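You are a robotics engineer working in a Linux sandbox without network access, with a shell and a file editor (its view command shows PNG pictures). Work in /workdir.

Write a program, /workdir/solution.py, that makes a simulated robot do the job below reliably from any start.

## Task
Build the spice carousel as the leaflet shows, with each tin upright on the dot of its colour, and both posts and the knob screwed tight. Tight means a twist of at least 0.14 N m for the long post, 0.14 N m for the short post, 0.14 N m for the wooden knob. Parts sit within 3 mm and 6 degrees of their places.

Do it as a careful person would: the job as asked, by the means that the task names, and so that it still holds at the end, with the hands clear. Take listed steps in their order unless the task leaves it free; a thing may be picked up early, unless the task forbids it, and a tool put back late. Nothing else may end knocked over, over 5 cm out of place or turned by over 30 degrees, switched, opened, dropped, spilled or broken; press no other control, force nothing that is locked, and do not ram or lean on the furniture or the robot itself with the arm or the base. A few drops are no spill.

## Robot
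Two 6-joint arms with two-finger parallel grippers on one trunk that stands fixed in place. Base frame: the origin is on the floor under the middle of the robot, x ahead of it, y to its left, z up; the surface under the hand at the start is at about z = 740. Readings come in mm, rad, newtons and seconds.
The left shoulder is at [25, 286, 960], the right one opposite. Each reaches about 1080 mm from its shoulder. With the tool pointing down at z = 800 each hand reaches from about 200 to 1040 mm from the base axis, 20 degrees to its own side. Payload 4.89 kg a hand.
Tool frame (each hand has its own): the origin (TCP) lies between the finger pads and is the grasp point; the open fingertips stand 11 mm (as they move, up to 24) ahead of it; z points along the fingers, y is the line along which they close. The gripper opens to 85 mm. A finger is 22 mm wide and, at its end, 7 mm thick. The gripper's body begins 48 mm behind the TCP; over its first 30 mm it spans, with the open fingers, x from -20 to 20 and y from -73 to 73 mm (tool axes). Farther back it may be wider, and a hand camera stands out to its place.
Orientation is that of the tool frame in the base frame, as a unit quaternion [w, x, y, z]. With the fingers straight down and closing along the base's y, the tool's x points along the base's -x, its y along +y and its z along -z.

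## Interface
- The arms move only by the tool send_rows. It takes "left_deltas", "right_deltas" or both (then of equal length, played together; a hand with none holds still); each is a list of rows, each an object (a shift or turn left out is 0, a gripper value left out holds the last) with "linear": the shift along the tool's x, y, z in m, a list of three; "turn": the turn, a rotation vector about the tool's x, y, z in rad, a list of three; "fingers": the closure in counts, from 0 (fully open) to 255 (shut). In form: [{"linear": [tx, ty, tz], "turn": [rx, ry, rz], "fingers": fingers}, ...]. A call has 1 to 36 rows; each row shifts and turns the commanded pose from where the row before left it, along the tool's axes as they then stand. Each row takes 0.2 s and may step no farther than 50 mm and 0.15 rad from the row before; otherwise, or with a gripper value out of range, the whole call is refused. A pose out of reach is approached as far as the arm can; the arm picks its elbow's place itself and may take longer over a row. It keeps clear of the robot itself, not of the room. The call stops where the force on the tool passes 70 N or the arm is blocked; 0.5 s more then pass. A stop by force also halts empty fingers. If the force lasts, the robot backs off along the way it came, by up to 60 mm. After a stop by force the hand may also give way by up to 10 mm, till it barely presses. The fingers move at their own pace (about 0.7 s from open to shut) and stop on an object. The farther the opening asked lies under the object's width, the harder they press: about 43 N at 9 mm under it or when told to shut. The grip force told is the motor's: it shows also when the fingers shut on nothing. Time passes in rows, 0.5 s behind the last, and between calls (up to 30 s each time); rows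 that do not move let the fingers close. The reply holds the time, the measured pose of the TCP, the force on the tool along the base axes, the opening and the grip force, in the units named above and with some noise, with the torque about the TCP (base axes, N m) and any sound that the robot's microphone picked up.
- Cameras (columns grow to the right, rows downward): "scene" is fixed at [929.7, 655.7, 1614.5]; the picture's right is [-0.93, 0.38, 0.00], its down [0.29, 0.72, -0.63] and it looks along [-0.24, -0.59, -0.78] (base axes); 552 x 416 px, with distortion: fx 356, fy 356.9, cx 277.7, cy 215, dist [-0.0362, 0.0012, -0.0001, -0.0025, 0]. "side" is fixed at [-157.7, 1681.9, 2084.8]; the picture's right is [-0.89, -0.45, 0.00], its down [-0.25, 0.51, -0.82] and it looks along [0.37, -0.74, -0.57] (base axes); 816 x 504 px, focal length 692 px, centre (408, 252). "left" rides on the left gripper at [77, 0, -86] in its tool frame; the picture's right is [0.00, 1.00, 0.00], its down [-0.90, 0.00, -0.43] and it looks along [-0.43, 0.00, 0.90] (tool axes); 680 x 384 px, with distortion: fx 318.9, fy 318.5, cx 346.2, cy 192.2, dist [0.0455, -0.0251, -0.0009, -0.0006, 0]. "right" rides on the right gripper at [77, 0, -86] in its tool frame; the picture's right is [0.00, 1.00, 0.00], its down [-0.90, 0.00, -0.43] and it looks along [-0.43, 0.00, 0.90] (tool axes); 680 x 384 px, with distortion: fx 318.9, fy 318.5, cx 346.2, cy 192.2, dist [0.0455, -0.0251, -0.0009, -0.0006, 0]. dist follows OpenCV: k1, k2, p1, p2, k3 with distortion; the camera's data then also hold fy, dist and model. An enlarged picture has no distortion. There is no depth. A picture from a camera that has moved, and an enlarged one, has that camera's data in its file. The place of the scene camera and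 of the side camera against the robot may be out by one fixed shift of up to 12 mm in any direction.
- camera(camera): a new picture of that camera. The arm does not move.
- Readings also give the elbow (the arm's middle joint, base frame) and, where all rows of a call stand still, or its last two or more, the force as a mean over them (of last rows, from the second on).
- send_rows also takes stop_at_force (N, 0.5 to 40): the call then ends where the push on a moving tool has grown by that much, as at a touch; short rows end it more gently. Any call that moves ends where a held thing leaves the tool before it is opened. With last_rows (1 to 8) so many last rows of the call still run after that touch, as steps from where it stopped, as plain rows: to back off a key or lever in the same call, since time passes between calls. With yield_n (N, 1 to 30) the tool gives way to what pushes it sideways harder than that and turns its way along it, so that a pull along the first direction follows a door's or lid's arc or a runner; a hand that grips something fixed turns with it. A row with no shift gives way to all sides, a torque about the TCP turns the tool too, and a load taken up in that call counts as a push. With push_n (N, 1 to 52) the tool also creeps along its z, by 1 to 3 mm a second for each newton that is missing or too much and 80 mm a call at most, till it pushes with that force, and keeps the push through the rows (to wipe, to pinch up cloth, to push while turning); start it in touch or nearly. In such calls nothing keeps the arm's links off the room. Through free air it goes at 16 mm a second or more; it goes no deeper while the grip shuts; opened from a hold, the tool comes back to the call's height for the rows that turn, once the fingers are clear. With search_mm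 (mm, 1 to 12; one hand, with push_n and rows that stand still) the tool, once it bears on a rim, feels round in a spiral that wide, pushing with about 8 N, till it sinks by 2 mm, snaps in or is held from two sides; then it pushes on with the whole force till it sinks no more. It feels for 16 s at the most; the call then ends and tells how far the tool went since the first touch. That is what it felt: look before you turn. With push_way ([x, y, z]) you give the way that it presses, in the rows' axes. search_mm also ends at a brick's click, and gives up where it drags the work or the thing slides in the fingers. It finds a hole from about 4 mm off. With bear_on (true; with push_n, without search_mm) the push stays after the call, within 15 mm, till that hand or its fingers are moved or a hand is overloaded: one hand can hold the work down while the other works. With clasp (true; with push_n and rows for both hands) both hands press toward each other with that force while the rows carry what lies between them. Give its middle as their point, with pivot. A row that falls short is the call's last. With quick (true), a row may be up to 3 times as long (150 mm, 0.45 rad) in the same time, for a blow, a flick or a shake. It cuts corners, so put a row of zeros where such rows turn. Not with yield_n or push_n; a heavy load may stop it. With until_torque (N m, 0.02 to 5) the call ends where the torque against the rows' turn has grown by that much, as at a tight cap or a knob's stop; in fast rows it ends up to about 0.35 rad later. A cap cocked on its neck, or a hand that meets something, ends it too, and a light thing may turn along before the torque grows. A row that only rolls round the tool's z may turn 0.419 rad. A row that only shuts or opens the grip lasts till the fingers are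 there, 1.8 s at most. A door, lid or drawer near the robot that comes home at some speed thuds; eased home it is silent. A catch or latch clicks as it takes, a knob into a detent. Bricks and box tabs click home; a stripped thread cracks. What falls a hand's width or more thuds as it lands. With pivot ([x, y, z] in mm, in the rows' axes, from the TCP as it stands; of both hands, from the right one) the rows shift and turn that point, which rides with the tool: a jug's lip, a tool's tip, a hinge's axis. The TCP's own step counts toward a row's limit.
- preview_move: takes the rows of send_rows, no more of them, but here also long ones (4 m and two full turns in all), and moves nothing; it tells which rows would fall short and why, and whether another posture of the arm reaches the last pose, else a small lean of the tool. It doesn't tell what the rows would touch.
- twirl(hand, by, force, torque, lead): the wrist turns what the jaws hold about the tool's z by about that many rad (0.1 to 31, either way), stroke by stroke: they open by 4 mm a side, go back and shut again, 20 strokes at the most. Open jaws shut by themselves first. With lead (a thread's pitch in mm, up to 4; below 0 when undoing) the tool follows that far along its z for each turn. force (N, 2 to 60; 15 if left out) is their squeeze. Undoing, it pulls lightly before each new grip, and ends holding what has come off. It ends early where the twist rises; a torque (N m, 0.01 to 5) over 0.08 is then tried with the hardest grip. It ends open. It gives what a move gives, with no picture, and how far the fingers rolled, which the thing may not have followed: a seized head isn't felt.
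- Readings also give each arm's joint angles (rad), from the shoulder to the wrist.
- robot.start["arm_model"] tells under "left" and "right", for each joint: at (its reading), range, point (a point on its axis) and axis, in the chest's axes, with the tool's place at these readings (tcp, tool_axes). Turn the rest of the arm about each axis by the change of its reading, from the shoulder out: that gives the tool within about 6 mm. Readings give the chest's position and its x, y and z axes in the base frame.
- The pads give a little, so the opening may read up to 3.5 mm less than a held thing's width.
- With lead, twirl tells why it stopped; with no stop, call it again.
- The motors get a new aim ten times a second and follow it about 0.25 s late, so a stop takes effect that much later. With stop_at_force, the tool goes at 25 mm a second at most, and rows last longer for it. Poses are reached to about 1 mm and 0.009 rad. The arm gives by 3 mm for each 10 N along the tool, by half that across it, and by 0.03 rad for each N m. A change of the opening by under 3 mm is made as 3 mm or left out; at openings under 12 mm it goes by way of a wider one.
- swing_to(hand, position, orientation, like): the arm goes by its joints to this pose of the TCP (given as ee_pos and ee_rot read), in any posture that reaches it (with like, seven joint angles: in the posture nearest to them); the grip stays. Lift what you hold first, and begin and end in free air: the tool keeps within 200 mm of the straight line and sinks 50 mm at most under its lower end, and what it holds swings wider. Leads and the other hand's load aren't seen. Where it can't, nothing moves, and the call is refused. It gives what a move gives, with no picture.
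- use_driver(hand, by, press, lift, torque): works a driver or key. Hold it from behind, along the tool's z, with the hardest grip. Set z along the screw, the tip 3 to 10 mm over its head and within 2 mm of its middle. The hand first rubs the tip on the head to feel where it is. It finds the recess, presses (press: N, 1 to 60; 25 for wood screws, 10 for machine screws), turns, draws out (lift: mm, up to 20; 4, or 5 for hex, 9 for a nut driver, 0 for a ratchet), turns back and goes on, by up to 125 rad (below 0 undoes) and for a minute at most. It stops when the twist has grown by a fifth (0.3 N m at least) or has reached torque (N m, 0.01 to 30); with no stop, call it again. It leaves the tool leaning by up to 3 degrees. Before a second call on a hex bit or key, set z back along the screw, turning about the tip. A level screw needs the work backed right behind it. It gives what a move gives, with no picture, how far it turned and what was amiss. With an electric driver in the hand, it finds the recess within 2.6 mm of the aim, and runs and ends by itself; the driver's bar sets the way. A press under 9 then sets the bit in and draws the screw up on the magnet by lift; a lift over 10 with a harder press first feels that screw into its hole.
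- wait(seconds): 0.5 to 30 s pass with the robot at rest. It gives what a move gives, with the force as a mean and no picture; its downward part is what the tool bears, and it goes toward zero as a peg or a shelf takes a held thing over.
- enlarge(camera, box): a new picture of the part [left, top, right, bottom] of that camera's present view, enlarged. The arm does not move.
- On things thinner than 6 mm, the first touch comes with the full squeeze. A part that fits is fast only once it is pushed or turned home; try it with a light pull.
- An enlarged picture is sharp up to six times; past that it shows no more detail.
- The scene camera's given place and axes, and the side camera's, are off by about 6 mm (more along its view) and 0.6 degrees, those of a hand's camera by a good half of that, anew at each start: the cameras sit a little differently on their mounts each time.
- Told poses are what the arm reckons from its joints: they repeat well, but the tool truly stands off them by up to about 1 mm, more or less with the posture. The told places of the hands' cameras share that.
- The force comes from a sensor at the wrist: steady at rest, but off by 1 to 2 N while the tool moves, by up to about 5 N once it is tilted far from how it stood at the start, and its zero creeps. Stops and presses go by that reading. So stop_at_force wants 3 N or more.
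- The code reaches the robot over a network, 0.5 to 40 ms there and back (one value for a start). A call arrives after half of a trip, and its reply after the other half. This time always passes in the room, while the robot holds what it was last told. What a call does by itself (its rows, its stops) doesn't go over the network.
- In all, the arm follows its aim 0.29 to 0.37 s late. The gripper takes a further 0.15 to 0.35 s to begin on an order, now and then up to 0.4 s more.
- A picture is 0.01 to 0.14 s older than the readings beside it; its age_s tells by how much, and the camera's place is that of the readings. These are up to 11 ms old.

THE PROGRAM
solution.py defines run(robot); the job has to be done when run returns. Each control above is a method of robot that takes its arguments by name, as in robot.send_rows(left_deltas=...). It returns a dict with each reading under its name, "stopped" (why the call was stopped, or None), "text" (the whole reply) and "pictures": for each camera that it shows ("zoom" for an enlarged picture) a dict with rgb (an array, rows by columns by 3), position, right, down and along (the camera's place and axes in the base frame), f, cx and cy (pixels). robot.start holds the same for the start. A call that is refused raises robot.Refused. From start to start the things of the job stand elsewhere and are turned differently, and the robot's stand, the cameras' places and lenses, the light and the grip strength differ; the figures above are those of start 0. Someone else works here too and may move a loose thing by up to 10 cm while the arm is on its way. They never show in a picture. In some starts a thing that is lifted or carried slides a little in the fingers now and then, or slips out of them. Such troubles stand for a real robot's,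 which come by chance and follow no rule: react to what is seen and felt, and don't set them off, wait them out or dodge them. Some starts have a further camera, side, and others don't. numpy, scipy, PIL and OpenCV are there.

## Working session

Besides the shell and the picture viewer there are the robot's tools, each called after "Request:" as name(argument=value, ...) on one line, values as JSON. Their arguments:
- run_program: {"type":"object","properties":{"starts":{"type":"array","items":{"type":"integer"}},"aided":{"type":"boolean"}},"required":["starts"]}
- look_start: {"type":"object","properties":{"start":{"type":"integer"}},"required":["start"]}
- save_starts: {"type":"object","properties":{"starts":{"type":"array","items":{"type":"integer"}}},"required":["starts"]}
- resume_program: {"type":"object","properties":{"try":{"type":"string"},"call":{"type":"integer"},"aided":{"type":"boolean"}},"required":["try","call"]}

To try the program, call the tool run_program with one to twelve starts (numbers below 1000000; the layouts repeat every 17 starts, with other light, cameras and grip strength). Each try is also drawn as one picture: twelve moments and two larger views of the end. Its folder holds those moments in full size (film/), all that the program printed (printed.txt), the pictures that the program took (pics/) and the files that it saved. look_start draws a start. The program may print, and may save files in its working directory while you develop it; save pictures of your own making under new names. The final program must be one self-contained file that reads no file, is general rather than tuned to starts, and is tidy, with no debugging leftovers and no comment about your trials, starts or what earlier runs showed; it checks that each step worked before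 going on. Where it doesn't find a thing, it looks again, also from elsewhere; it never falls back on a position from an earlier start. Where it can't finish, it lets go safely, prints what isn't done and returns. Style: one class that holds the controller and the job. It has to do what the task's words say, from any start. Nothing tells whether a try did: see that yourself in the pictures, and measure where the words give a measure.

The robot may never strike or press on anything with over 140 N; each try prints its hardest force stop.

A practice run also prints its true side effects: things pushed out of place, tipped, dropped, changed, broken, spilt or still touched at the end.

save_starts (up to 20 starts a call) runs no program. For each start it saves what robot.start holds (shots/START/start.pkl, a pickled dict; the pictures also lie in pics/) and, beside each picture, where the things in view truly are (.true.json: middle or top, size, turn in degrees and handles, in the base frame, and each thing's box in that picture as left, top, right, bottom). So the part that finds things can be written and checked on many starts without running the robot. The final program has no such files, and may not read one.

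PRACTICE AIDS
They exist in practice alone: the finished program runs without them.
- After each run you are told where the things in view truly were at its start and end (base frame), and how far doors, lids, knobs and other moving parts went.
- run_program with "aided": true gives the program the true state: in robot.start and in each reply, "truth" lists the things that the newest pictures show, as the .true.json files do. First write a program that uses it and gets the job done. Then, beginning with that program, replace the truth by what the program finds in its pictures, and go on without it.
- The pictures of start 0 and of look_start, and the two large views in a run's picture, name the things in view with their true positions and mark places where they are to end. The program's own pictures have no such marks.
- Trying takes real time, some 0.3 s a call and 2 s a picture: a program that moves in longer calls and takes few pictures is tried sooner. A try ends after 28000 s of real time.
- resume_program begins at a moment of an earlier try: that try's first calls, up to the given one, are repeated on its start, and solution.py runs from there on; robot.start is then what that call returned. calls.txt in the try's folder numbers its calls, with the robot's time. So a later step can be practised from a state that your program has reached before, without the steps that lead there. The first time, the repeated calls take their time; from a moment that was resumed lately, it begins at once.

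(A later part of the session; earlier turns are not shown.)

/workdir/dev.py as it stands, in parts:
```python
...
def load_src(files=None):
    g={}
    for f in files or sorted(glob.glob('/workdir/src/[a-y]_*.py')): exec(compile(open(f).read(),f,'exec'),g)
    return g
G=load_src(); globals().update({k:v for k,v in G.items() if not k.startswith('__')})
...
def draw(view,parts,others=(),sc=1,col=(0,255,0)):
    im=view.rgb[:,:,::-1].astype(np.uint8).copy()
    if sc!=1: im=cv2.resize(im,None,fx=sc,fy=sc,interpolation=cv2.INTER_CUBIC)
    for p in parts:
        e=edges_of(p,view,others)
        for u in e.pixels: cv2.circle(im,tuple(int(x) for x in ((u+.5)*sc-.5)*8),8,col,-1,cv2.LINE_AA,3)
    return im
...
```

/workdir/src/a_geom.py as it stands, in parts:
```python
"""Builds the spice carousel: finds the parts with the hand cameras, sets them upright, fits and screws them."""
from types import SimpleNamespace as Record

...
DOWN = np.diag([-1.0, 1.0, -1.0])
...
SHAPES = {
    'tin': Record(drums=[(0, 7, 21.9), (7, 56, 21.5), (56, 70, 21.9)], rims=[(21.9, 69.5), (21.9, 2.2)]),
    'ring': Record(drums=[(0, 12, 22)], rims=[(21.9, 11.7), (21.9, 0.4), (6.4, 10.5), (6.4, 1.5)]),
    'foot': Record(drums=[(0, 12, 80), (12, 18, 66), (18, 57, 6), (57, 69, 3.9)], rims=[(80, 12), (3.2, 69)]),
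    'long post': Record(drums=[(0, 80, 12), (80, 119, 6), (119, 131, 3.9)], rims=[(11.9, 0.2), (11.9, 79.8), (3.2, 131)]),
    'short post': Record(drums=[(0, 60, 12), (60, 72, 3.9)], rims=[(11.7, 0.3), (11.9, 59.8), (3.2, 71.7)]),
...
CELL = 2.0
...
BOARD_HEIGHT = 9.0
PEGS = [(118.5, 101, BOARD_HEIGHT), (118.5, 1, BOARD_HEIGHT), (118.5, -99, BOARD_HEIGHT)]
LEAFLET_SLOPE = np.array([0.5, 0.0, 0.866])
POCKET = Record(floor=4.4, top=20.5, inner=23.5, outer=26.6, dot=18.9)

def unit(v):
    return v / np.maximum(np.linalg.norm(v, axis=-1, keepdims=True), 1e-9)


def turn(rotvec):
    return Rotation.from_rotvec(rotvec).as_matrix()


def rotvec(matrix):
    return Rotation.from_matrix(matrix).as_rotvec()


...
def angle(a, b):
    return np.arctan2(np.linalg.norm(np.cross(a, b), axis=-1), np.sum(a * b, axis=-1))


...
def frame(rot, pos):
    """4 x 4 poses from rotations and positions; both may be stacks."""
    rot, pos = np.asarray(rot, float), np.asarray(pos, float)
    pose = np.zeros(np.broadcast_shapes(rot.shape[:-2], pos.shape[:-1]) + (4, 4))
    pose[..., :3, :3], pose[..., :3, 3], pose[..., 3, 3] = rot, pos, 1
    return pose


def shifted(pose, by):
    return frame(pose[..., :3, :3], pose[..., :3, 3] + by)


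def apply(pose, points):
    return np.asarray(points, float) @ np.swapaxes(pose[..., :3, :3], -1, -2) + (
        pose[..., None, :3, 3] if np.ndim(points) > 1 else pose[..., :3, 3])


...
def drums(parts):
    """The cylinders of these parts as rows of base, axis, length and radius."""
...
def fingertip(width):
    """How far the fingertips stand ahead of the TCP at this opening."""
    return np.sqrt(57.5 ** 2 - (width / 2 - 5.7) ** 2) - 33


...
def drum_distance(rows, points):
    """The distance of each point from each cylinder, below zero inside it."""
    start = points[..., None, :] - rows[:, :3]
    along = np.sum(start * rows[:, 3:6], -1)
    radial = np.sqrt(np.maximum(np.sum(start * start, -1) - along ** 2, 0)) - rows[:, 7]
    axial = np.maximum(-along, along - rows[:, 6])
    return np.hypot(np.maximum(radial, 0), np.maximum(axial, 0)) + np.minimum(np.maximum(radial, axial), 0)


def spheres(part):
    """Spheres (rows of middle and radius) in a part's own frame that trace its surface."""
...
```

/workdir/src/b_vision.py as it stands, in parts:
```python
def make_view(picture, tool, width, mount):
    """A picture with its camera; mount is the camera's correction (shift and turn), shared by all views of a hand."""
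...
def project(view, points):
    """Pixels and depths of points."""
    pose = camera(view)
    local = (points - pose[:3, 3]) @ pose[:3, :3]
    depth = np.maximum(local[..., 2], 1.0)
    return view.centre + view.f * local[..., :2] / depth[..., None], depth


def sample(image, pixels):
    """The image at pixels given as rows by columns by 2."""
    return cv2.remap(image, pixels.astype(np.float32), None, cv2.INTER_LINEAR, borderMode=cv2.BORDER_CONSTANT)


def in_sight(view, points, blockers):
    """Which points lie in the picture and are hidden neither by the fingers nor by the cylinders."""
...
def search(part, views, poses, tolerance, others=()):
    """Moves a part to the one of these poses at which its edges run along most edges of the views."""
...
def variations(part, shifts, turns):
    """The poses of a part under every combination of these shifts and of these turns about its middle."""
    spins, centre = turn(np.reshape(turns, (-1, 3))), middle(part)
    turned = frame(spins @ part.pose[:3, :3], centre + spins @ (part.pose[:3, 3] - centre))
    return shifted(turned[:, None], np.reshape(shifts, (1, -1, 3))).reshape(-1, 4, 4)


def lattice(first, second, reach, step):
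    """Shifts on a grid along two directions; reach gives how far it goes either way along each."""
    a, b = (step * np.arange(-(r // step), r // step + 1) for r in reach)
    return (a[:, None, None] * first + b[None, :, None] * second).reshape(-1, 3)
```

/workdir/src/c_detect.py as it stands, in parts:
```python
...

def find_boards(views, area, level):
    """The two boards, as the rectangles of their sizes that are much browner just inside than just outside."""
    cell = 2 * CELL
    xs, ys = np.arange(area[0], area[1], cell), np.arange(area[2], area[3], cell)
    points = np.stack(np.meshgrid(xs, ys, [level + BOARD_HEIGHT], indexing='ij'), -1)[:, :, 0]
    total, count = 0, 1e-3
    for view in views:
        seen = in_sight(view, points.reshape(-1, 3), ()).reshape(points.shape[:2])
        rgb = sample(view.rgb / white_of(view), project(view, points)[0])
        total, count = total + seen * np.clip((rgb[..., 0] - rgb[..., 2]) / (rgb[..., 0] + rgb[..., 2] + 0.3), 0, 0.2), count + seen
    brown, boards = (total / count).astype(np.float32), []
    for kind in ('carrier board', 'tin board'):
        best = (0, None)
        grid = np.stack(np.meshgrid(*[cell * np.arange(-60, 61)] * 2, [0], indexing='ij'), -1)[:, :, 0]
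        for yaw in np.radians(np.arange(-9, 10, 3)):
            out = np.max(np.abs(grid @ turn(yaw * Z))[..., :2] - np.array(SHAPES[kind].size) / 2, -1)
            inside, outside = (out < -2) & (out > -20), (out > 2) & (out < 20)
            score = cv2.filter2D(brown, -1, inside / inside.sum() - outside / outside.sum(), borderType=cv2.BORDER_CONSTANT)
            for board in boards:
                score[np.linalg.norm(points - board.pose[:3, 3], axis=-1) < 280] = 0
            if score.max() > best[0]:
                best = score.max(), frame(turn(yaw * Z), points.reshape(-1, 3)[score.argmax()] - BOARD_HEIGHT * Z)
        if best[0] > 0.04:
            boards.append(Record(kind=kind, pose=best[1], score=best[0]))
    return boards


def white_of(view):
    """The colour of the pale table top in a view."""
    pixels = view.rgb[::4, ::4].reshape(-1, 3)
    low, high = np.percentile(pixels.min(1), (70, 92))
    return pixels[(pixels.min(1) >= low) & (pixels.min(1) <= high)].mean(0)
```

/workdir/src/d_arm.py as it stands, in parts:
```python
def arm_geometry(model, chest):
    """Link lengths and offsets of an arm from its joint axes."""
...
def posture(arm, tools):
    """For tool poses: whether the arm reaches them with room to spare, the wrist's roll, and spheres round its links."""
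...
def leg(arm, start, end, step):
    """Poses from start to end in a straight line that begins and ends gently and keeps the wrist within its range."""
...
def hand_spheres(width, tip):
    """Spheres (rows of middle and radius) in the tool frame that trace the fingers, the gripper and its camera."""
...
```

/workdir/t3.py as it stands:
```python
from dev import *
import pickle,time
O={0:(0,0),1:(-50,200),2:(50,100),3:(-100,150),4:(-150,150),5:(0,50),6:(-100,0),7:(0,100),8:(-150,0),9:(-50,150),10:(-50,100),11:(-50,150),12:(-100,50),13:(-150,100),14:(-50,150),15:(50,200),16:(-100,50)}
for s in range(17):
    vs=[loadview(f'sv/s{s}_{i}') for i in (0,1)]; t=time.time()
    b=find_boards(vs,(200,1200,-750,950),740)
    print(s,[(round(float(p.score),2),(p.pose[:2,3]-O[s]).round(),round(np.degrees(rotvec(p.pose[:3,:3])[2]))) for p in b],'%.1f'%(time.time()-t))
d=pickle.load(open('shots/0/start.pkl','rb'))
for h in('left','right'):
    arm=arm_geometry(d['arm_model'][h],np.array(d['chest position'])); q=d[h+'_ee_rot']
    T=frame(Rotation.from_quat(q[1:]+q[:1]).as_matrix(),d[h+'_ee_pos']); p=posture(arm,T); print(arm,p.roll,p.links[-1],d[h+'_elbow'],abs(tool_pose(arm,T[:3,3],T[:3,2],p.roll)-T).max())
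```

View /workdir/m1.png

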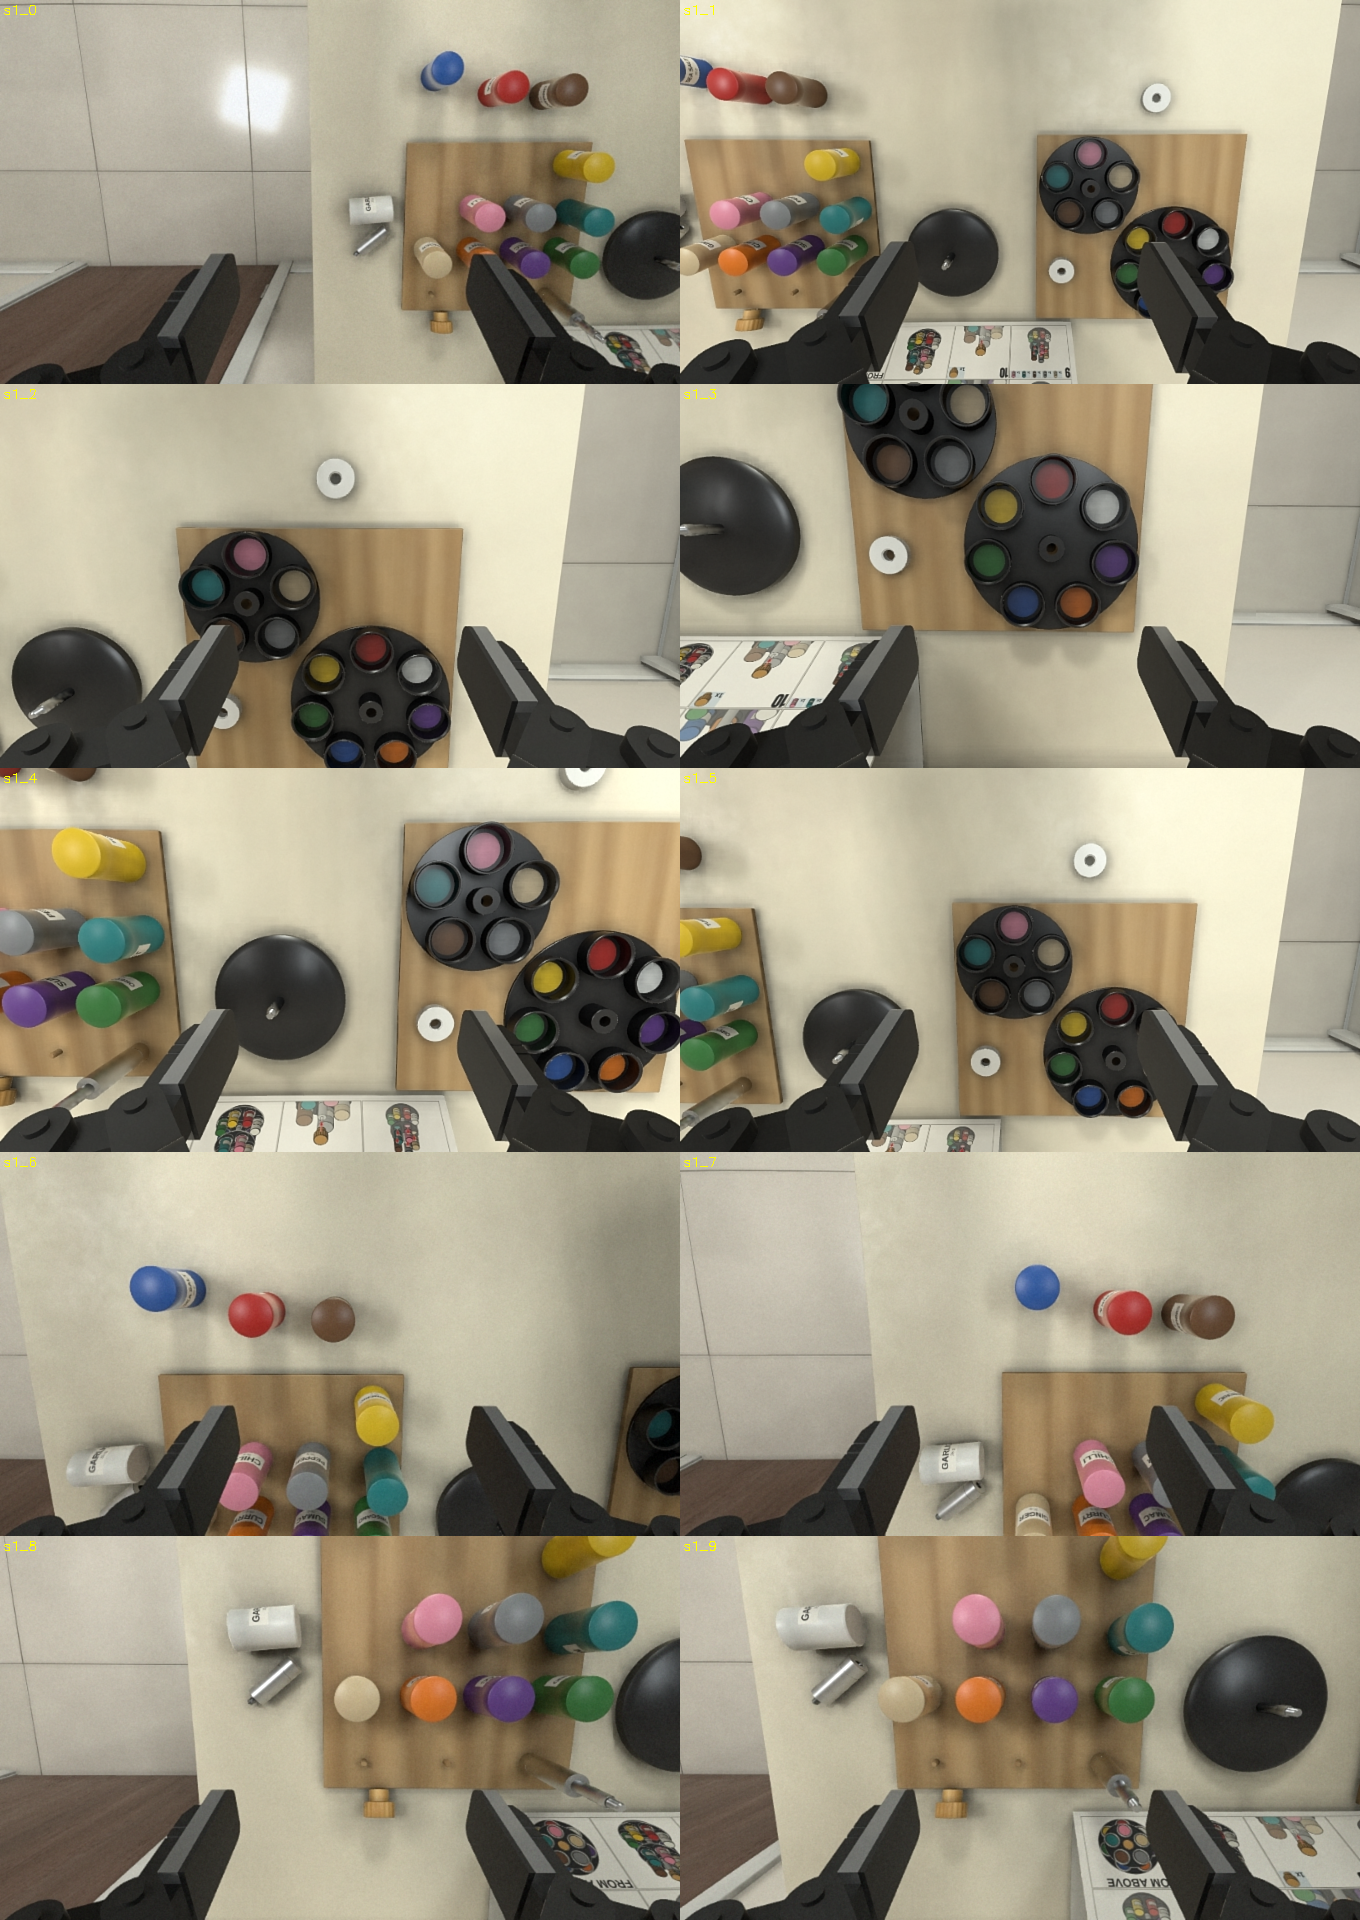

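```bash
cd /workdir; python - <<'E'
s=open('src/c_detect.py').read()
a=s.index('def find_boards'); b=s.index('def white_of')
new='''def find_boards(views, area, level):
    """The two boards, as the rectangles of their sizes that are much browner just inside than just outside."""
    cell = 2 * CELL
    xs, ys = np.arange(area[0], area[1], cell), np.arange(area[2], area[3], cell)
    points = np.stack(np.meshgrid(xs, ys, [level + BOARD_HEIGHT], indexing='ij'), -1)[:, :, 0]
    brown = known = 0
    for view in views:
        rgb = sample(view.rgb / white_of(view), project(view, points)[0])
        seen = in_sight(view, points.reshape(-1, 3), ()).reshape(points.shape[:2]) & (rgb.max(-1) > 0.35)
        brown, known = brown + seen * np.clip((rgb[..., 0] - rgb[..., 2]) / (rgb[..., 0] + rgb[..., 2] + 0.3), 0, 0.2), known + seen
    brown, known = (brown / np.maximum(known, 1)).astype(np.float32), (known > 0).astype(np.float32)
    grid = np.stack(np.meshgrid(*[cell * np.arange(-60, 61)] * 2, [0], indexing='ij'), -1)[:, :, 0]
    yaws, kinds, scores = np.radians(np.arange(-9, 10, 3)), ('carrier board', 'tin board'), []
    for kind, yaw in product(kinds, yaws):
        out = np.max(np.abs(grid @ turn(yaw * Z))[..., :2] - np.array(SHAPES[kind].size) / 2, -1)
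        means = []
        for band in ((out < -2) & (out > -16), (out > 2) & (out < 16)):
            total, share = (cv2.filter2D(image, -1, band / band.sum(), borderType=cv2.BORDER_CONSTANT) for image in (brown, known))
            means.append(total / np.maximum(share, 0.6))
        scores.append(means[0] - means[1])
    scores, points = np.reshape(scores, (2, len(yaws), -1)), points.reshape(-1, 3)
    first = points[scores.max((0, 1)).argmax()]
    near = np.linalg.norm(points - first, axis=1) < 280
    scores = max((scores * np.array(sides)[:, None] for sides in ((near, ~near), (~near, near))), key=lambda s: s.max((1, 2)).sum())
    boards = []
    for kind, score in zip(kinds, scores):
        yaw, at = np.unravel_index(score.argmax(), score.shape)
        if score.max() > 0.04:
            boards.append(Record(kind=kind, pose=frame(turn(yaws[yaw] * Z), points[at] - BOARD_HEIGHT * Z), score=score.max()))
    return boards


'''
open('src/c_detect.py','w').write(s[:a]+new+s[b:])
s=open('src/a_geom.py').read()
s=s.replace("from types import","from itertools import combinations, product\nfrom types import")
open('src/a_geom.py','w').write(s)
E
python t3.py | head -17
```

```text
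0 [(0.14, array([768., 322.]), 0), (0.11, array([ 776., -282.]), 0)] 0.3
1 [(0.13, array([778., 318.]), 0), (0.1, array([ 774., -278.]), 0)] 0.3
2 [(0.1, array([758., 330.]), 0), (0.11, array([ 770., -282.]), 0)] 0.3
3 [(0.12, array([776., 320.]), 0), (0.11, array([ 772., -280.]), 0)] 0.3
4 [(0.13, array([778., 320.]), 0), (0.09, array([ 766., -276.]), 0)] 0.3
5 [(0.13, array([772., 308.]), 0), (0.13, array([ 772., -280.]), 0)] 0.3
6 [(0.12, array([776., 310.]), 0), (0.11, array([ 776., -278.]), 0)] 0.3
7 [(0.12, array([780., 318.]), 0), (0.12, array([ 772., -278.]), 0)] 0.3
8 [(0.14, array([778., 314.]), 0), (0.11, array([ 774., -278.]), 0)] 0.3
9 [(0.14, array([782., 312.]), 0), (0.12, array([ 774., -276.]), 0)] 0.3
10 [(0.12, array([770., 318.]), 0), (0.09, array([ 774., -286.]), 0)] 0.3
11 [(0.13, array([778., 312.]), 0), (0.12, array([ 774., -280.]), 0)] 0.3
12 [(0.09, array([776., 316.]), 0), (0.11, array([ 772., -276.]), 0)] 0.3
13 [(0.12, array([778., 318.]), 0), (0.1, array([ 770., -286.]), 0)] 0.3
14 [(0.1, array([758., 300.]), 0), (0.11, array([ 774., -284.]), 0)] 0.3
15 [(0.14, array([778., 306.]), 0), (0.12, array([ 770., -278.]), 0)] 0.3
16 [(0.13, array([768., 324.]), -3), (0.12, array([ 772., -276.]), 0)] 0.3
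```

```bash
cd /workdir; cat >> src/d_arm.py <<'E'


def box_distance(points, low, high):
    out = np.maximum(low - points, points - high)
    return np.linalg.norm(np.maximum(out, 0), axis=-1) + np.minimum(out.max(-1), 0)


def ground_distance(fixtures, level, points):
    """The distance of points from the table and the boards."""
    distance = points[..., 2] - level
    for board in fixtures:
        if board.kind != 'leaflet':
            half = np.array([*SHAPES[board.kind].size, 2 * BOARD_HEIGHT]) / 2
            distance = np.minimum(distance, box_distance(apply(np.linalg.inv(board.pose), points), -half, half))
    return distance


def thing_distance(fixtures, rows, points):
    """The distance of points from cylinders, from the pegs, from the leaflet and from the wall behind it."""
    distance = np.full(points.shape[:-1], 80.0)
    for fixture in fixtures:
        if fixture.kind == 'tin board':
            rows = np.vstack([rows] + [[*at, *Z, 13, 3.5] for at in apply(fixture.pose, PEGS)])
        if fixture.kind == 'leaflet':
            local, (slope, wide) = apply(np.linalg.inv(fixture.pose), points), SHAPES['leaflet'].size
            top = slope * LEAFLET_SLOPE
            outside = [local @ np.cross(LEAFLET_SLOPE, Y), np.abs(local[..., 1]) - wide / 2, local[..., 2] - top[2]]
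            distance = np.minimum(distance, np.minimum(np.max(outside, 0), top[0] + WALL_GAP - local[..., 0]) - 2)
    flat = points.reshape(-1, 3)
    reach = rows[:, 6:7] + rows[:, 7:] + 80
    rows = rows[np.all((rows[:, :3] > flat.min(0) - reach) & (rows[:, :3] < flat.max(0) + reach), axis=1)]
    if len(rows):
        distance = np.minimum(distance, drum_distance(rows, points).min(-1))
    return distance
E
python - <<'E'
s=open('/workdir/src/a_geom.py').read()
s=s.replace("LEAFLET_SLOPE = ","WALL_GAP = 36.0\nHANDS = ('right', 'left')\nLEAFLET_SLOPE = ")
s=s.replace("""    start = points[..., None, :] - rows[:, :3]
    along = np.sum(start * rows[:, 3:6], -1)
    radial = np.sqrt(np.maximum(np.sum(start * start, -1) - along ** 2, 0)) - rows[:, 7]
""","""    along = points @ rows[:, 3:6].T - np.sum(rows[:, :3] * rows[:, 3:6], 1)
    square = np.sum(points * points, -1)[..., None] - 2 * points @ rows[:, :3].T + np.sum(rows[:, :3] ** 2, 1)
    radial = np.sqrt(np.maximum(square - along ** 2, 0)) - rows[:, 7]
""")
open('/workdir/src/a_geom.py','w').write(s)
E
cat > src/m_move.py <<'E'


class Trouble(Exception):
    """A step did not work out; it may be tried again."""


class Carousel:
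    """The controller and the job."""

    def __init__(self, robot):
        self.robot, self.now = robot, dict(robot.start)
        chest = np.array(self.now['chest position'])
        self.arms = {hand: arm_geometry(self.now['arm_model'][hand], chest) for hand in HANDS}
        self.mounts = {hand: np.zeros(6) for hand in HANDS}
        self.lenses = {hand: make_view(self.now['pictures'][hand], self.tool(hand), 85, self.mounts[hand]) for hand in HANDS}
        self.level = 740.0
        self.fixtures, self.parts = [], []
        self.load = None
        self.busy = None

    # Moving

    def call(self, control, **arguments):
        self.now.update(getattr(self.robot, control)(**arguments))
        return self.now

    def tool(self, hand):
        w, *xyz = self.now[hand + '_ee_rot']
        return frame(Rotation.from_quat([*xyz, w]).as_matrix(), self.now[hand + '_ee_pos'])

    def width(self, hand):
        return self.now[hand + '_width']

    def send(self, hand, poses, still=0, **options):
        """Plays tool poses as rows and tells why that was stopped, if it was."""
        poses = np.concatenate([poses, np.repeat(poses[-1:], still, axis=0)])
        for chunk in np.array_split(poses, (len(poses) - 1) // 36 + 1):
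            steps = np.linalg.inv(np.concatenate([[self.tool(hand)], chunk[:-1]])) @ chunk
            rows = [{'linear': (step[:3, 3] / 1000).tolist(), 'turn': rotvec(step[:3, :3]).tolist()} for step in steps]
            if self.call('send_rows', **{hand + '_deltas': rows}, **options)['stopped']:
                return self.now['stopped']

    def set_fingers(self, hand, width):
        counts = int(np.clip(round(255 * (1 - width / 85)), 0, 255))
        self.call('send_rows', **{hand + '_deltas': [{'fingers': counts}, {}, {}]})

    def settle(self, hand, goal):
        """Takes out what is left between the tool and its goal."""
        for _ in range(3):
            miss = np.linalg.inv(self.tool(hand)) @ goal
            if np.linalg.norm(miss[:3, 3]) < 0.25 and np.linalg.norm(rotvec(miss[:3, :3])) < 0.003:
                return
            self.send(hand, leg(self.arms[hand], self.tool(hand), goal, 10), still=2)

    def clearance(self, hand, tools, balls, rows):
        """For each tool pose: the room between spheres on the tool (or the arm) and anything else; -inf out of reach."""
        pose = posture(self.arms[hand], tools)
        room = np.full(len(tools), -np.inf)
        for chunk in np.array_split(np.flatnonzero(pose.reached), len(tools) // 16 + 1):
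            if len(chunk):
                points, links = apply(tools[chunk], balls[:, :3]), pose.links[chunk]
                near = np.minimum(thing_distance(self.fixtures, rows, points),
                                  ground_distance(self.fixtures, self.level, points) * 3) - balls[:, 3]
                far = np.minimum(thing_distance(self.fixtures, rows, links), links[..., 2] - self.level - BOARD_HEIGHT)
                room[chunk] = np.minimum(near.min(1), np.where(far < 80, far - 66, 80).min(1))
        return room

    def body(self, hand):
        """Spheres round the hand and what it holds."""
        balls = hand_spheres(self.width(hand), fingertip(self.width(hand)))
        if self.load:
            held = spheres(self.load.part)
            balls = np.vstack([balls, np.column_stack([apply(self.load.pose, held[:, :3]), held[:, 3]])])
        return balls

    def obstacles(self, *skipped):
        return drums(part for part in self.parts if not any(part is other for other in (*skipped, self.load and self.load.part)))

    def raised(self, hand, pose, height):
        """The pose lifted to a height at least, and drawn in as far as the arm needs for that."""
        arm = self.arms[hand]
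        inward = unit((arm.base - pose[:3, 3]) * [1, 1, 0])
        poses = shifted(pose, max(height - pose[2, 3], 0) * Z + np.arange(0, 300, 5)[:, None] * inward)
        return poses[np.argmax(posture(arm, poses).spare > 0)]

    def route(self, hand, goal):
        """The lowest clear way to a pose: up, across and down."""
        arm, start, balls, rows = self.arms[hand], self.tool(hand), self.body(hand), self.obstacles()
        step = 28 if self.load else 40
        at_ends = np.minimum(self.clearance(hand, np.array([start, goal]), balls, rows) - 1, 8)
        far = np.linalg.norm((goal - start)[:2, 3]) > 70
        for height in np.arange(min(start[2, 3], goal[2, 3]), self.level + 520, 25):
            up, over = self.raised(hand, start, height), self.raised(hand, goal, height)
            legs = [leg(arm, a, b, size) for a, b, size in ((start, up, 20), (up, over, step), (over, goal, 20))]
            if far and apply(legs[1], balls[:, :3])[..., 2].min() < self.level + 95:
                continue
            needs = (at_ends[0], 20 if far else min(at_ends), at_ends[1])
            if all(self.clearance(hand, legs[i], balls, rows).min() > needs[i] for i in (1, 0, 2)):
                return np.concatenate([poses for poses in legs if len(poses) > 1 or poses is legs[1] or poses is legs[2]])
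        raise Trouble(f'the {hand} hand has no clear way')

    def travel(self, hand, goal):
        """Brings a hand to a pose, after the other one has made room."""
        if self.busy not in (None, hand):
            self.park(self.busy)
        self.busy = hand
        stopped = self.send(hand, self.route(hand, goal), still=2)
        if stopped:
            raise Trouble(f'the {hand} hand was stopped on its way: {stopped}')

    def park(self, hand):
        base = self.arms[hand].base
        self.travel(hand, frame(DOWN, [base[0] + 340, base[1] * 1.3, self.level + 420]))
        self.busy = None
E
cat > src/n_see.py <<'E'

    # Looking

    def picture(self, hand, target=None, radius=None):
        """A view from the hand's camera: the whole picture, or enlarged to a ball round a target."""
        lens, tool = self.lenses[hand], self.tool(hand)
        box = [0, 0, *lens.size]
        if target is not None:
            pixel, depth = project(lens, apply(lens.tool @ np.linalg.inv(tool), target))
            half = np.minimum(max(lens.f * radius / depth, lens.size[1] / 10) * lens.size / lens.size[1], lens.size / 2)
            pixel = np.clip(pixel, half, lens.size - half)
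            box = [*np.ceil(pixel - half), *np.floor(pixel + half)]
        picture = self.robot.enlarge(camera=hand, box=[int(side) for side in box])['pictures']['zoom']
        return make_view(picture, tool, self.width(hand), self.mounts[hand])

    def eye_pose(self, hand, target, azimuth, zenith, distance):
        """The tool pose from which the camera looks at a target, toward an azimuth and so far off the vertical."""
        lens = np.linalg.inv(self.lenses[hand].tool) @ self.lenses[hand].told
        rot = turn(azimuth * Z) @ turn((angle(lens[:3, 2], Z) - zenith) * Y) @ DOWN
        return frame(rot, target - rot @ (lens[:3, 3] + distance * lens[:3, 2]))

    def look(self, hand, target, azimuth, zenith, distance):
        """A list with the view of a target, as near to the one asked (angles in degrees) as the arm can take it."""
        offset = target - self.arms[hand].base
        azimuth, ahead = np.radians(azimuth), np.arctan2(offset[1], offset[0])
        poses = np.array([self.eye_pose(hand, target, azimuth + share * (ahead - azimuth), np.radians(zenith + 28 * share),
                                        distance * (1 + share / 5)) for share in np.linspace(0, 1, 11)])
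        clear = self.clearance(hand, poses, self.body(hand), self.obstacles()) > 35
        if not clear.any():
            return []
        self.travel(hand, poses[np.argmax(clear)])
        return [self.picture(hand)]

    def find_fixtures(self):
        """Finds the boards from high above, then the leaflet behind them."""
        views = []
        for reach in (660, 800):
            for hand in HANDS:
                views += self.look(hand, np.array([reach, self.arms[hand].base[1] * 0.7, self.level]), 0, reach / 8 - 68, 550)
            boards = find_boards(views, (200, 1250, -850, 850), self.level)
            if len(boards) == 2:
                break
        else:
            raise Trouble('the two boards are not in sight')
        for board in boards:
            search(board, views, variations(board, lattice(X, Y, (24, 24), 4), np.outer(np.radians([-2, 0, 2]), Z)), 3)
        fit(boards, views, (6, 4, 3), (9, 9, 0.1, 1e-4, 1e-4, 0.03))
        between = np.mean([apply(board.pose, SHAPES[board.kind].size[0] / 2 * X) for board in boards], 0)
        leaflet = Record(kind='leaflet', pose=frame(boards[0].pose[:3, :3], between))
        views = sum((self.look(hand, between + 120 * Z + side * 100 * Y, -side * 20, 55, 600)
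                     for hand, side in (('left', 1), ('right', -1))), [])
        search(leaflet, views, variations(leaflet, lattice(X, Y, (100, 130), 5), np.outer(np.radians([-4, -2, 0, 2, 4]), Z)), 4)
        fit([leaflet], views, (8, 5, 3), (9, 9, 0.1, 1e-4, 1e-4, 0.03))
        self.fixtures = boards + [leaflet]
        return views

    def tour(self):
        """Views of the table all round both boards."""
        views = []
        for hand, board in zip(HANDS, sorted(self.fixtures[:2], key=lambda board: board.pose[1, 3])):
            inward = -np.sign(self.arms[hand].base[1])
            for x, y, azimuth, zenith, distance in TOUR:
                views += self.look(hand, apply(board.pose, (x, inward * y, 0)), inward * azimuth, zenith, distance)
        return views
E
python - <<'E'
s=open('/workdir/src/a_geom.py').read()
s=s.replace("POCKET = ","""# Views of a board's surroundings: the target (ahead of its middle and inward), azimuth, zenith angle and distance.
TOUR = [(-200, -130, 0, 12, 390), (30, -140, 0, 15, 390), (-40, -60, -75, 28, 340), (130, 0, 0, 28, 370), (0, 40, 75, 28, 340),
        (40, 130, 0, 15, 390), (110, 280, 10, 30, 400), (-110, 280, 40, 22, 380), (-200, 100, 0, 12, 390)]
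POCKET = """)
open('/workdir/src/a_geom.py','w').write(s)
s=open('/workdir/dev.py').read()
s=s.replace("""    for f in files or sorted(glob.glob('/workdir/src/[a-y]_*.py')): exec(compile(open(f).read(),f,'exec'),g)
""","""    open('/workdir/_all.py','w').write(''.join(open(f).read() for f in sorted(glob.glob('/workdir/src/[a-y]_*.py'))))
    exec(compile(open('/workdir/_all.py').read(),'/workdir/_all.py','exec'),g)
""")
open('/workdir/dev.py','w').write(s)
E
cat > build.py <<'E'
import glob,sys
# build.py [devfile]  -> solution.py
s=''.join(open(f).read() for f in sorted(glob.glob('/workdir/src/[a-y]_*.py')))
s+=''.join(open(f).read() for f in sys.argv[1:]) if len(sys.argv)>1 else open('/workdir/src/z_run.py').read()
compile(s,'solution.py','exec')
open('/workdir/solution.py','w').write(s)
E
mkdir -p devruns; cat > devruns/survey.py <<'E'


import pickle, time
def pack(c, v):
    return dict(rgb=v.rgb.astype(np.uint8), told=v.told, f=v.f, centre=v.centre, tool=v.tool, width=v.width,
                hand='left' if v.mount is c.mounts['left'] else 'right')
def run(robot):
    c = Carousel(robot)
    t = time.process_time()
    a = c.find_fixtures()
    print([(f.kind, f.pose[:2, 3].round().tolist(), round(np.degrees(rotvec(f.pose[:3, :3])[2]), 1)) for f in c.fixtures])
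    b = c.tour()
    print(len(b), c.now['t'], time.process_time() - t)
    pickle.dump(dict(leaf=[pack(c, v) for v in a], views=[pack(c, v) for v in b], fixtures=[(f.kind, f.pose) for f in c.fixtures]), open('survey.pkl', 'wb'))
E
python build.py devruns/survey.py; python -c "
import pickle;d=pickle.load(open('shots/0/start.pkl','rb'));print(d.keys(), d['pictures']['left'].keys())"
```

```text
dict_keys(['stopped', 'text', 't', 'left_ee_pos', 'left_ee_rot', 'left_ft_force', 'left_torque', 'left_width', 'left_grip_force', 'left_joint angles', 'left_elbow', 'right_ee_pos', 'right_ee_rot', 'right_ft_force', 'right_torque', 'right_width', 'right_grip_force', 'right_joint angles', 'right_elbow', 'chest position', 'chest axes', 'pictures', 'arm_model']) dict_keys(['position', 'right', 'down', 'along', 'f', 'cx', 'cy', 'fy', 'dist', 'model', 'age_s', 'rgb'])
```

Request:
run_program(starts=[2,4])

```text
start 2: the program ran to its end; ended at 89 s after 47 calls; force stops 0; side effects: none; picture: runs/009_start2/film.png
truly, at the start (base frame, mm): carousel foot middle [756.0, 120.0, 775.0], turned -105.0 degrees; bearing ring middle [874.0, 282.0, 755.0], turned 176.0 degrees; red spice tin middle [692.0, -270.0, 784.0], turned 16.0 degrees; yellow spice tin middle [708.0, -69.0, 784.0], turned -90.0 degrees; green spice tin middle [856.0, -69.0, 784.0], turned -90.0 degrees; blue spice tin middle [589.0, -135.0, 775.0], turned 24.0 degrees; orange spice tin middle [856.0, -217.0, 784.0], turned -90.0 degrees; purple spice tin middle [856.0, -143.0, 784.0], turned -90.0 degrees; white spice tin middle [751.0, -395.0, 762.0], turned -3.0 degrees; large carrier middle [965.0, 471.0, 762.0], turned 169.0 degrees; bearing ring middle [633.0, 536.0, 752.0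], turned -158.0 degrees; pink spice tin middle [782.0, -217.0, 784.0], turned -90.0 degrees; teal spice tin middle [782.0, -69.0, 784.0], turned -90.0 degrees; brown spice tin middle [550.0, -283.0, 775.0], turned 56.0 degrees; grey spice tin middle [782.0, -143.0, 784.0], turned -90.0 degrees; beige spice tin middle [875.0, -300.0, 784.0], turned 141.0 degrees
truly, at the end (base frame, mm): carousel foot middle [756.0, 120.0, 775.0], turned -105.0 degrees; bearing ring middle [874.0, 282.0, 755.0], turned 176.0 degrees; red spice tin middle [692.0, -270.0, 784.0], turned 16.0 degrees; yellow spice tin middle [708.0, -69.0, 784.0], turned -90.0 degrees; green spice tin middle [856.0, -69.0, 784.0], turned -90.0 degrees; blue spice tin middle [589.0, -135.0, 775.0], turned 24.0 degrees; orange spice tin middle [856.0, -217.0, 784.0], turned -90.0 degrees; purple spice tin middle [856.0, -143.0, 784.0], turned -90.0 degrees; white spice tin middle [751.0, -395.0, 762.0], turned -3.0 degrees; large carrier middle [965.0, 471.0, 762.0], turned 169.0 degrees; bearing ring middle [633.0, 536.0, 752.0], turned -158.0 degrees; pink spice tin middle [782.0, -217.0, 784.0], turned -90.0 degrees; teal spice tin middle [782.0, -69.0, 784.0], turned -90.0 degrees; brown spice tin middle [550.0, -283.0, 775.0], turned 56.0 degrees; grey spice tin middle [782.0, -143.0, 784.0], turned -90.0 degrees; beige spice tin middle [875.0, -300.0, 784.0], turned 141.0 degrees
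[('carrier board', [805.0, 431.0], np.float64(0.5)), ('tin board', [819.0, -186.0], np.float64(0.7)), ('leaflet', [1002.0, 109.0], np.float64(0.1))]
18 89.3 1.7183666199999998

start 4: the program ran to its end; ended at 87 s after 45 calls; force stops 0; side effects: none; picture: runs/009_start4/film.png
truly, at the start (base frame, mm): carousel foot middle [628.0, 160.0, 775.0], turned -53.0 degrees; bearing ring middle [710.0, 361.0, 755.0], turned 180.0 degrees; red spice tin middle [303.0, -190.0, 775.0], turned 166.0 degrees; yellow spice tin middle [508.0, -19.0, 784.0], turned -90.0 degrees; green spice tin middle [656.0, -19.0, 784.0], turned -90.0 degrees; blue spice tin middle [500.0, -107.0, 784.0], turned -133.0 degrees; orange spice tin middle [585.0, -247.0, 784.0], turned -177.0 degrees; purple spice tin middle [726.0, -207.0, 784.0], turned -35.0 degrees; white spice tin middle [765.0, -275.0, 784.0], turned 91.0 degrees; large carrier middle [686.0, 528.0, 762.0], turned -90.0 degrees; bearing ring middle [331.0, 367.0, 746.0], turned -70.0 degrees; pink spice tin middle [582.0, -167.0, 784.0], turned -90.0 degrees; teal spice tin middle [582.0, -19.0, 784.0], turned -90.0 degrees; brown spice tin middle [508.0, -180.0, 784.0], turned 165.0 degrees; grey spice tin middle [831.0, -95.0, 762.0], turned 90.0 degrees; beige spice tin middle [656.0, -241.0, 784.0], turned -90.0 degrees
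truly, at the end (base frame, mm): carousel foot middle [628.0, 160.0, 775.0], turned -53.0 degrees; bearing ring middle [710.0, 361.0, 755.0], turned 180.0 degrees; red spice tin middle [303.0, -190.0, 775.0], turned 166.0 degrees; yellow spice tin middle [508.0, -19.0, 784.0], turned -90.0 degrees; green spice tin middle [656.0, -19.0, 784.0], turned -90.0 degrees; blue spice tin middle [500.0, -107.0, 784.0], turned -133.0 degrees; orange spice tin middle [585.0, -247.0, 784.0], turned -177.0 degrees; purple spice tin middle [726.0, -207.0, 784.0], turned -35.0 degrees; white spice tin middle [765.0, -275.0, 784.0], turned 91.0 degrees; large carrier middle [686.0, 528.0, 762.0], turned -90.0 degrees; bearing ring middle [331.0, 367.0, 746.0], turned -70.0 degrees; pink spice tin middle [582.0, -167.0, 784.0], turned -90.0 degrees; teal spice tin middle [582.0, -19.0, 784.0], turned -90.0 degrees; brown spice tin middle [508.0, -180.0, 784.0], turned 165.0 degrees; grey spice tin middle [831.0, -95.0, 762.0], turned 90.0 degrees; beige spice tin middle [656.0, -241.0, 784.0], turned -90.0 degrees
[('carrier board', [626.0, 468.0], np.float64(-0.2)), ('tin board', [618.0, -127.0], np.float64(-0.8)), ('leaflet', [787.0, 162.0], np.float64(-3.4))]
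18 86.8 1.442224969
```

```bash
cd /workdir; cat >> dev.py <<'E'
import pickle
OFF={0:(0,0),1:(-50,200),2:(50,100),3:(-100,150),4:(-150,150),5:(0,50),6:(-100,0),7:(0,100),8:(-150,0),9:(-50,150),10:(-50,100),11:(-50,150),12:(-100,50),13:(-150,100),14:(-50,150),15:(50,200),16:(-100,50)}
def unpack(ds,mounts):
    return [make_view(dict(rgb=d['rgb'],right=d['told'][:3,0],down=d['told'][:3,1],along=d['told'][:3,2],position=d['told'][:3,3],f=d['f'],cx=d['centre'][0]+.5,cy=d['centre'][1]+.5),d['tool'],d['width'],mounts[d['hand']]) for d in ds]
def loadsurvey(f):
    d=pickle.load(open(f,'rb')); m={h:np.zeros(6) for h in HANDS}
    return Record(mounts=m,leaf=unpack(d['leaf'],m),views=unpack(d['views'],m),fixtures=[Record(kind=k,pose=p) for k,p in d['fixtures']])
E
python - <<'E'
from dev import *
S=loadsurvey('runs/009_start4/survey.pkl')
ims=[draw(v,S.fixtures) for v in S.leaf]+[cv2.resize(draw(v,S.fixtures),None,fx=.5,fy=.5,interpolation=cv2.INTER_AREA) for v in S.views]
print(ims[0].shape)
grid(ims[:2],2,'m1.png'); grid(ims[2:],4,'m2.png')
a,b=cv2.imread('m1.png'),cv2.imread('m2.png'); w=min(a.shape[1],b.shape[1]); cv2.imwrite('m1.png',np.vstack([a[:,:w],b[:,:w]]))
E
```

```text
(385, 680, 3)
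```

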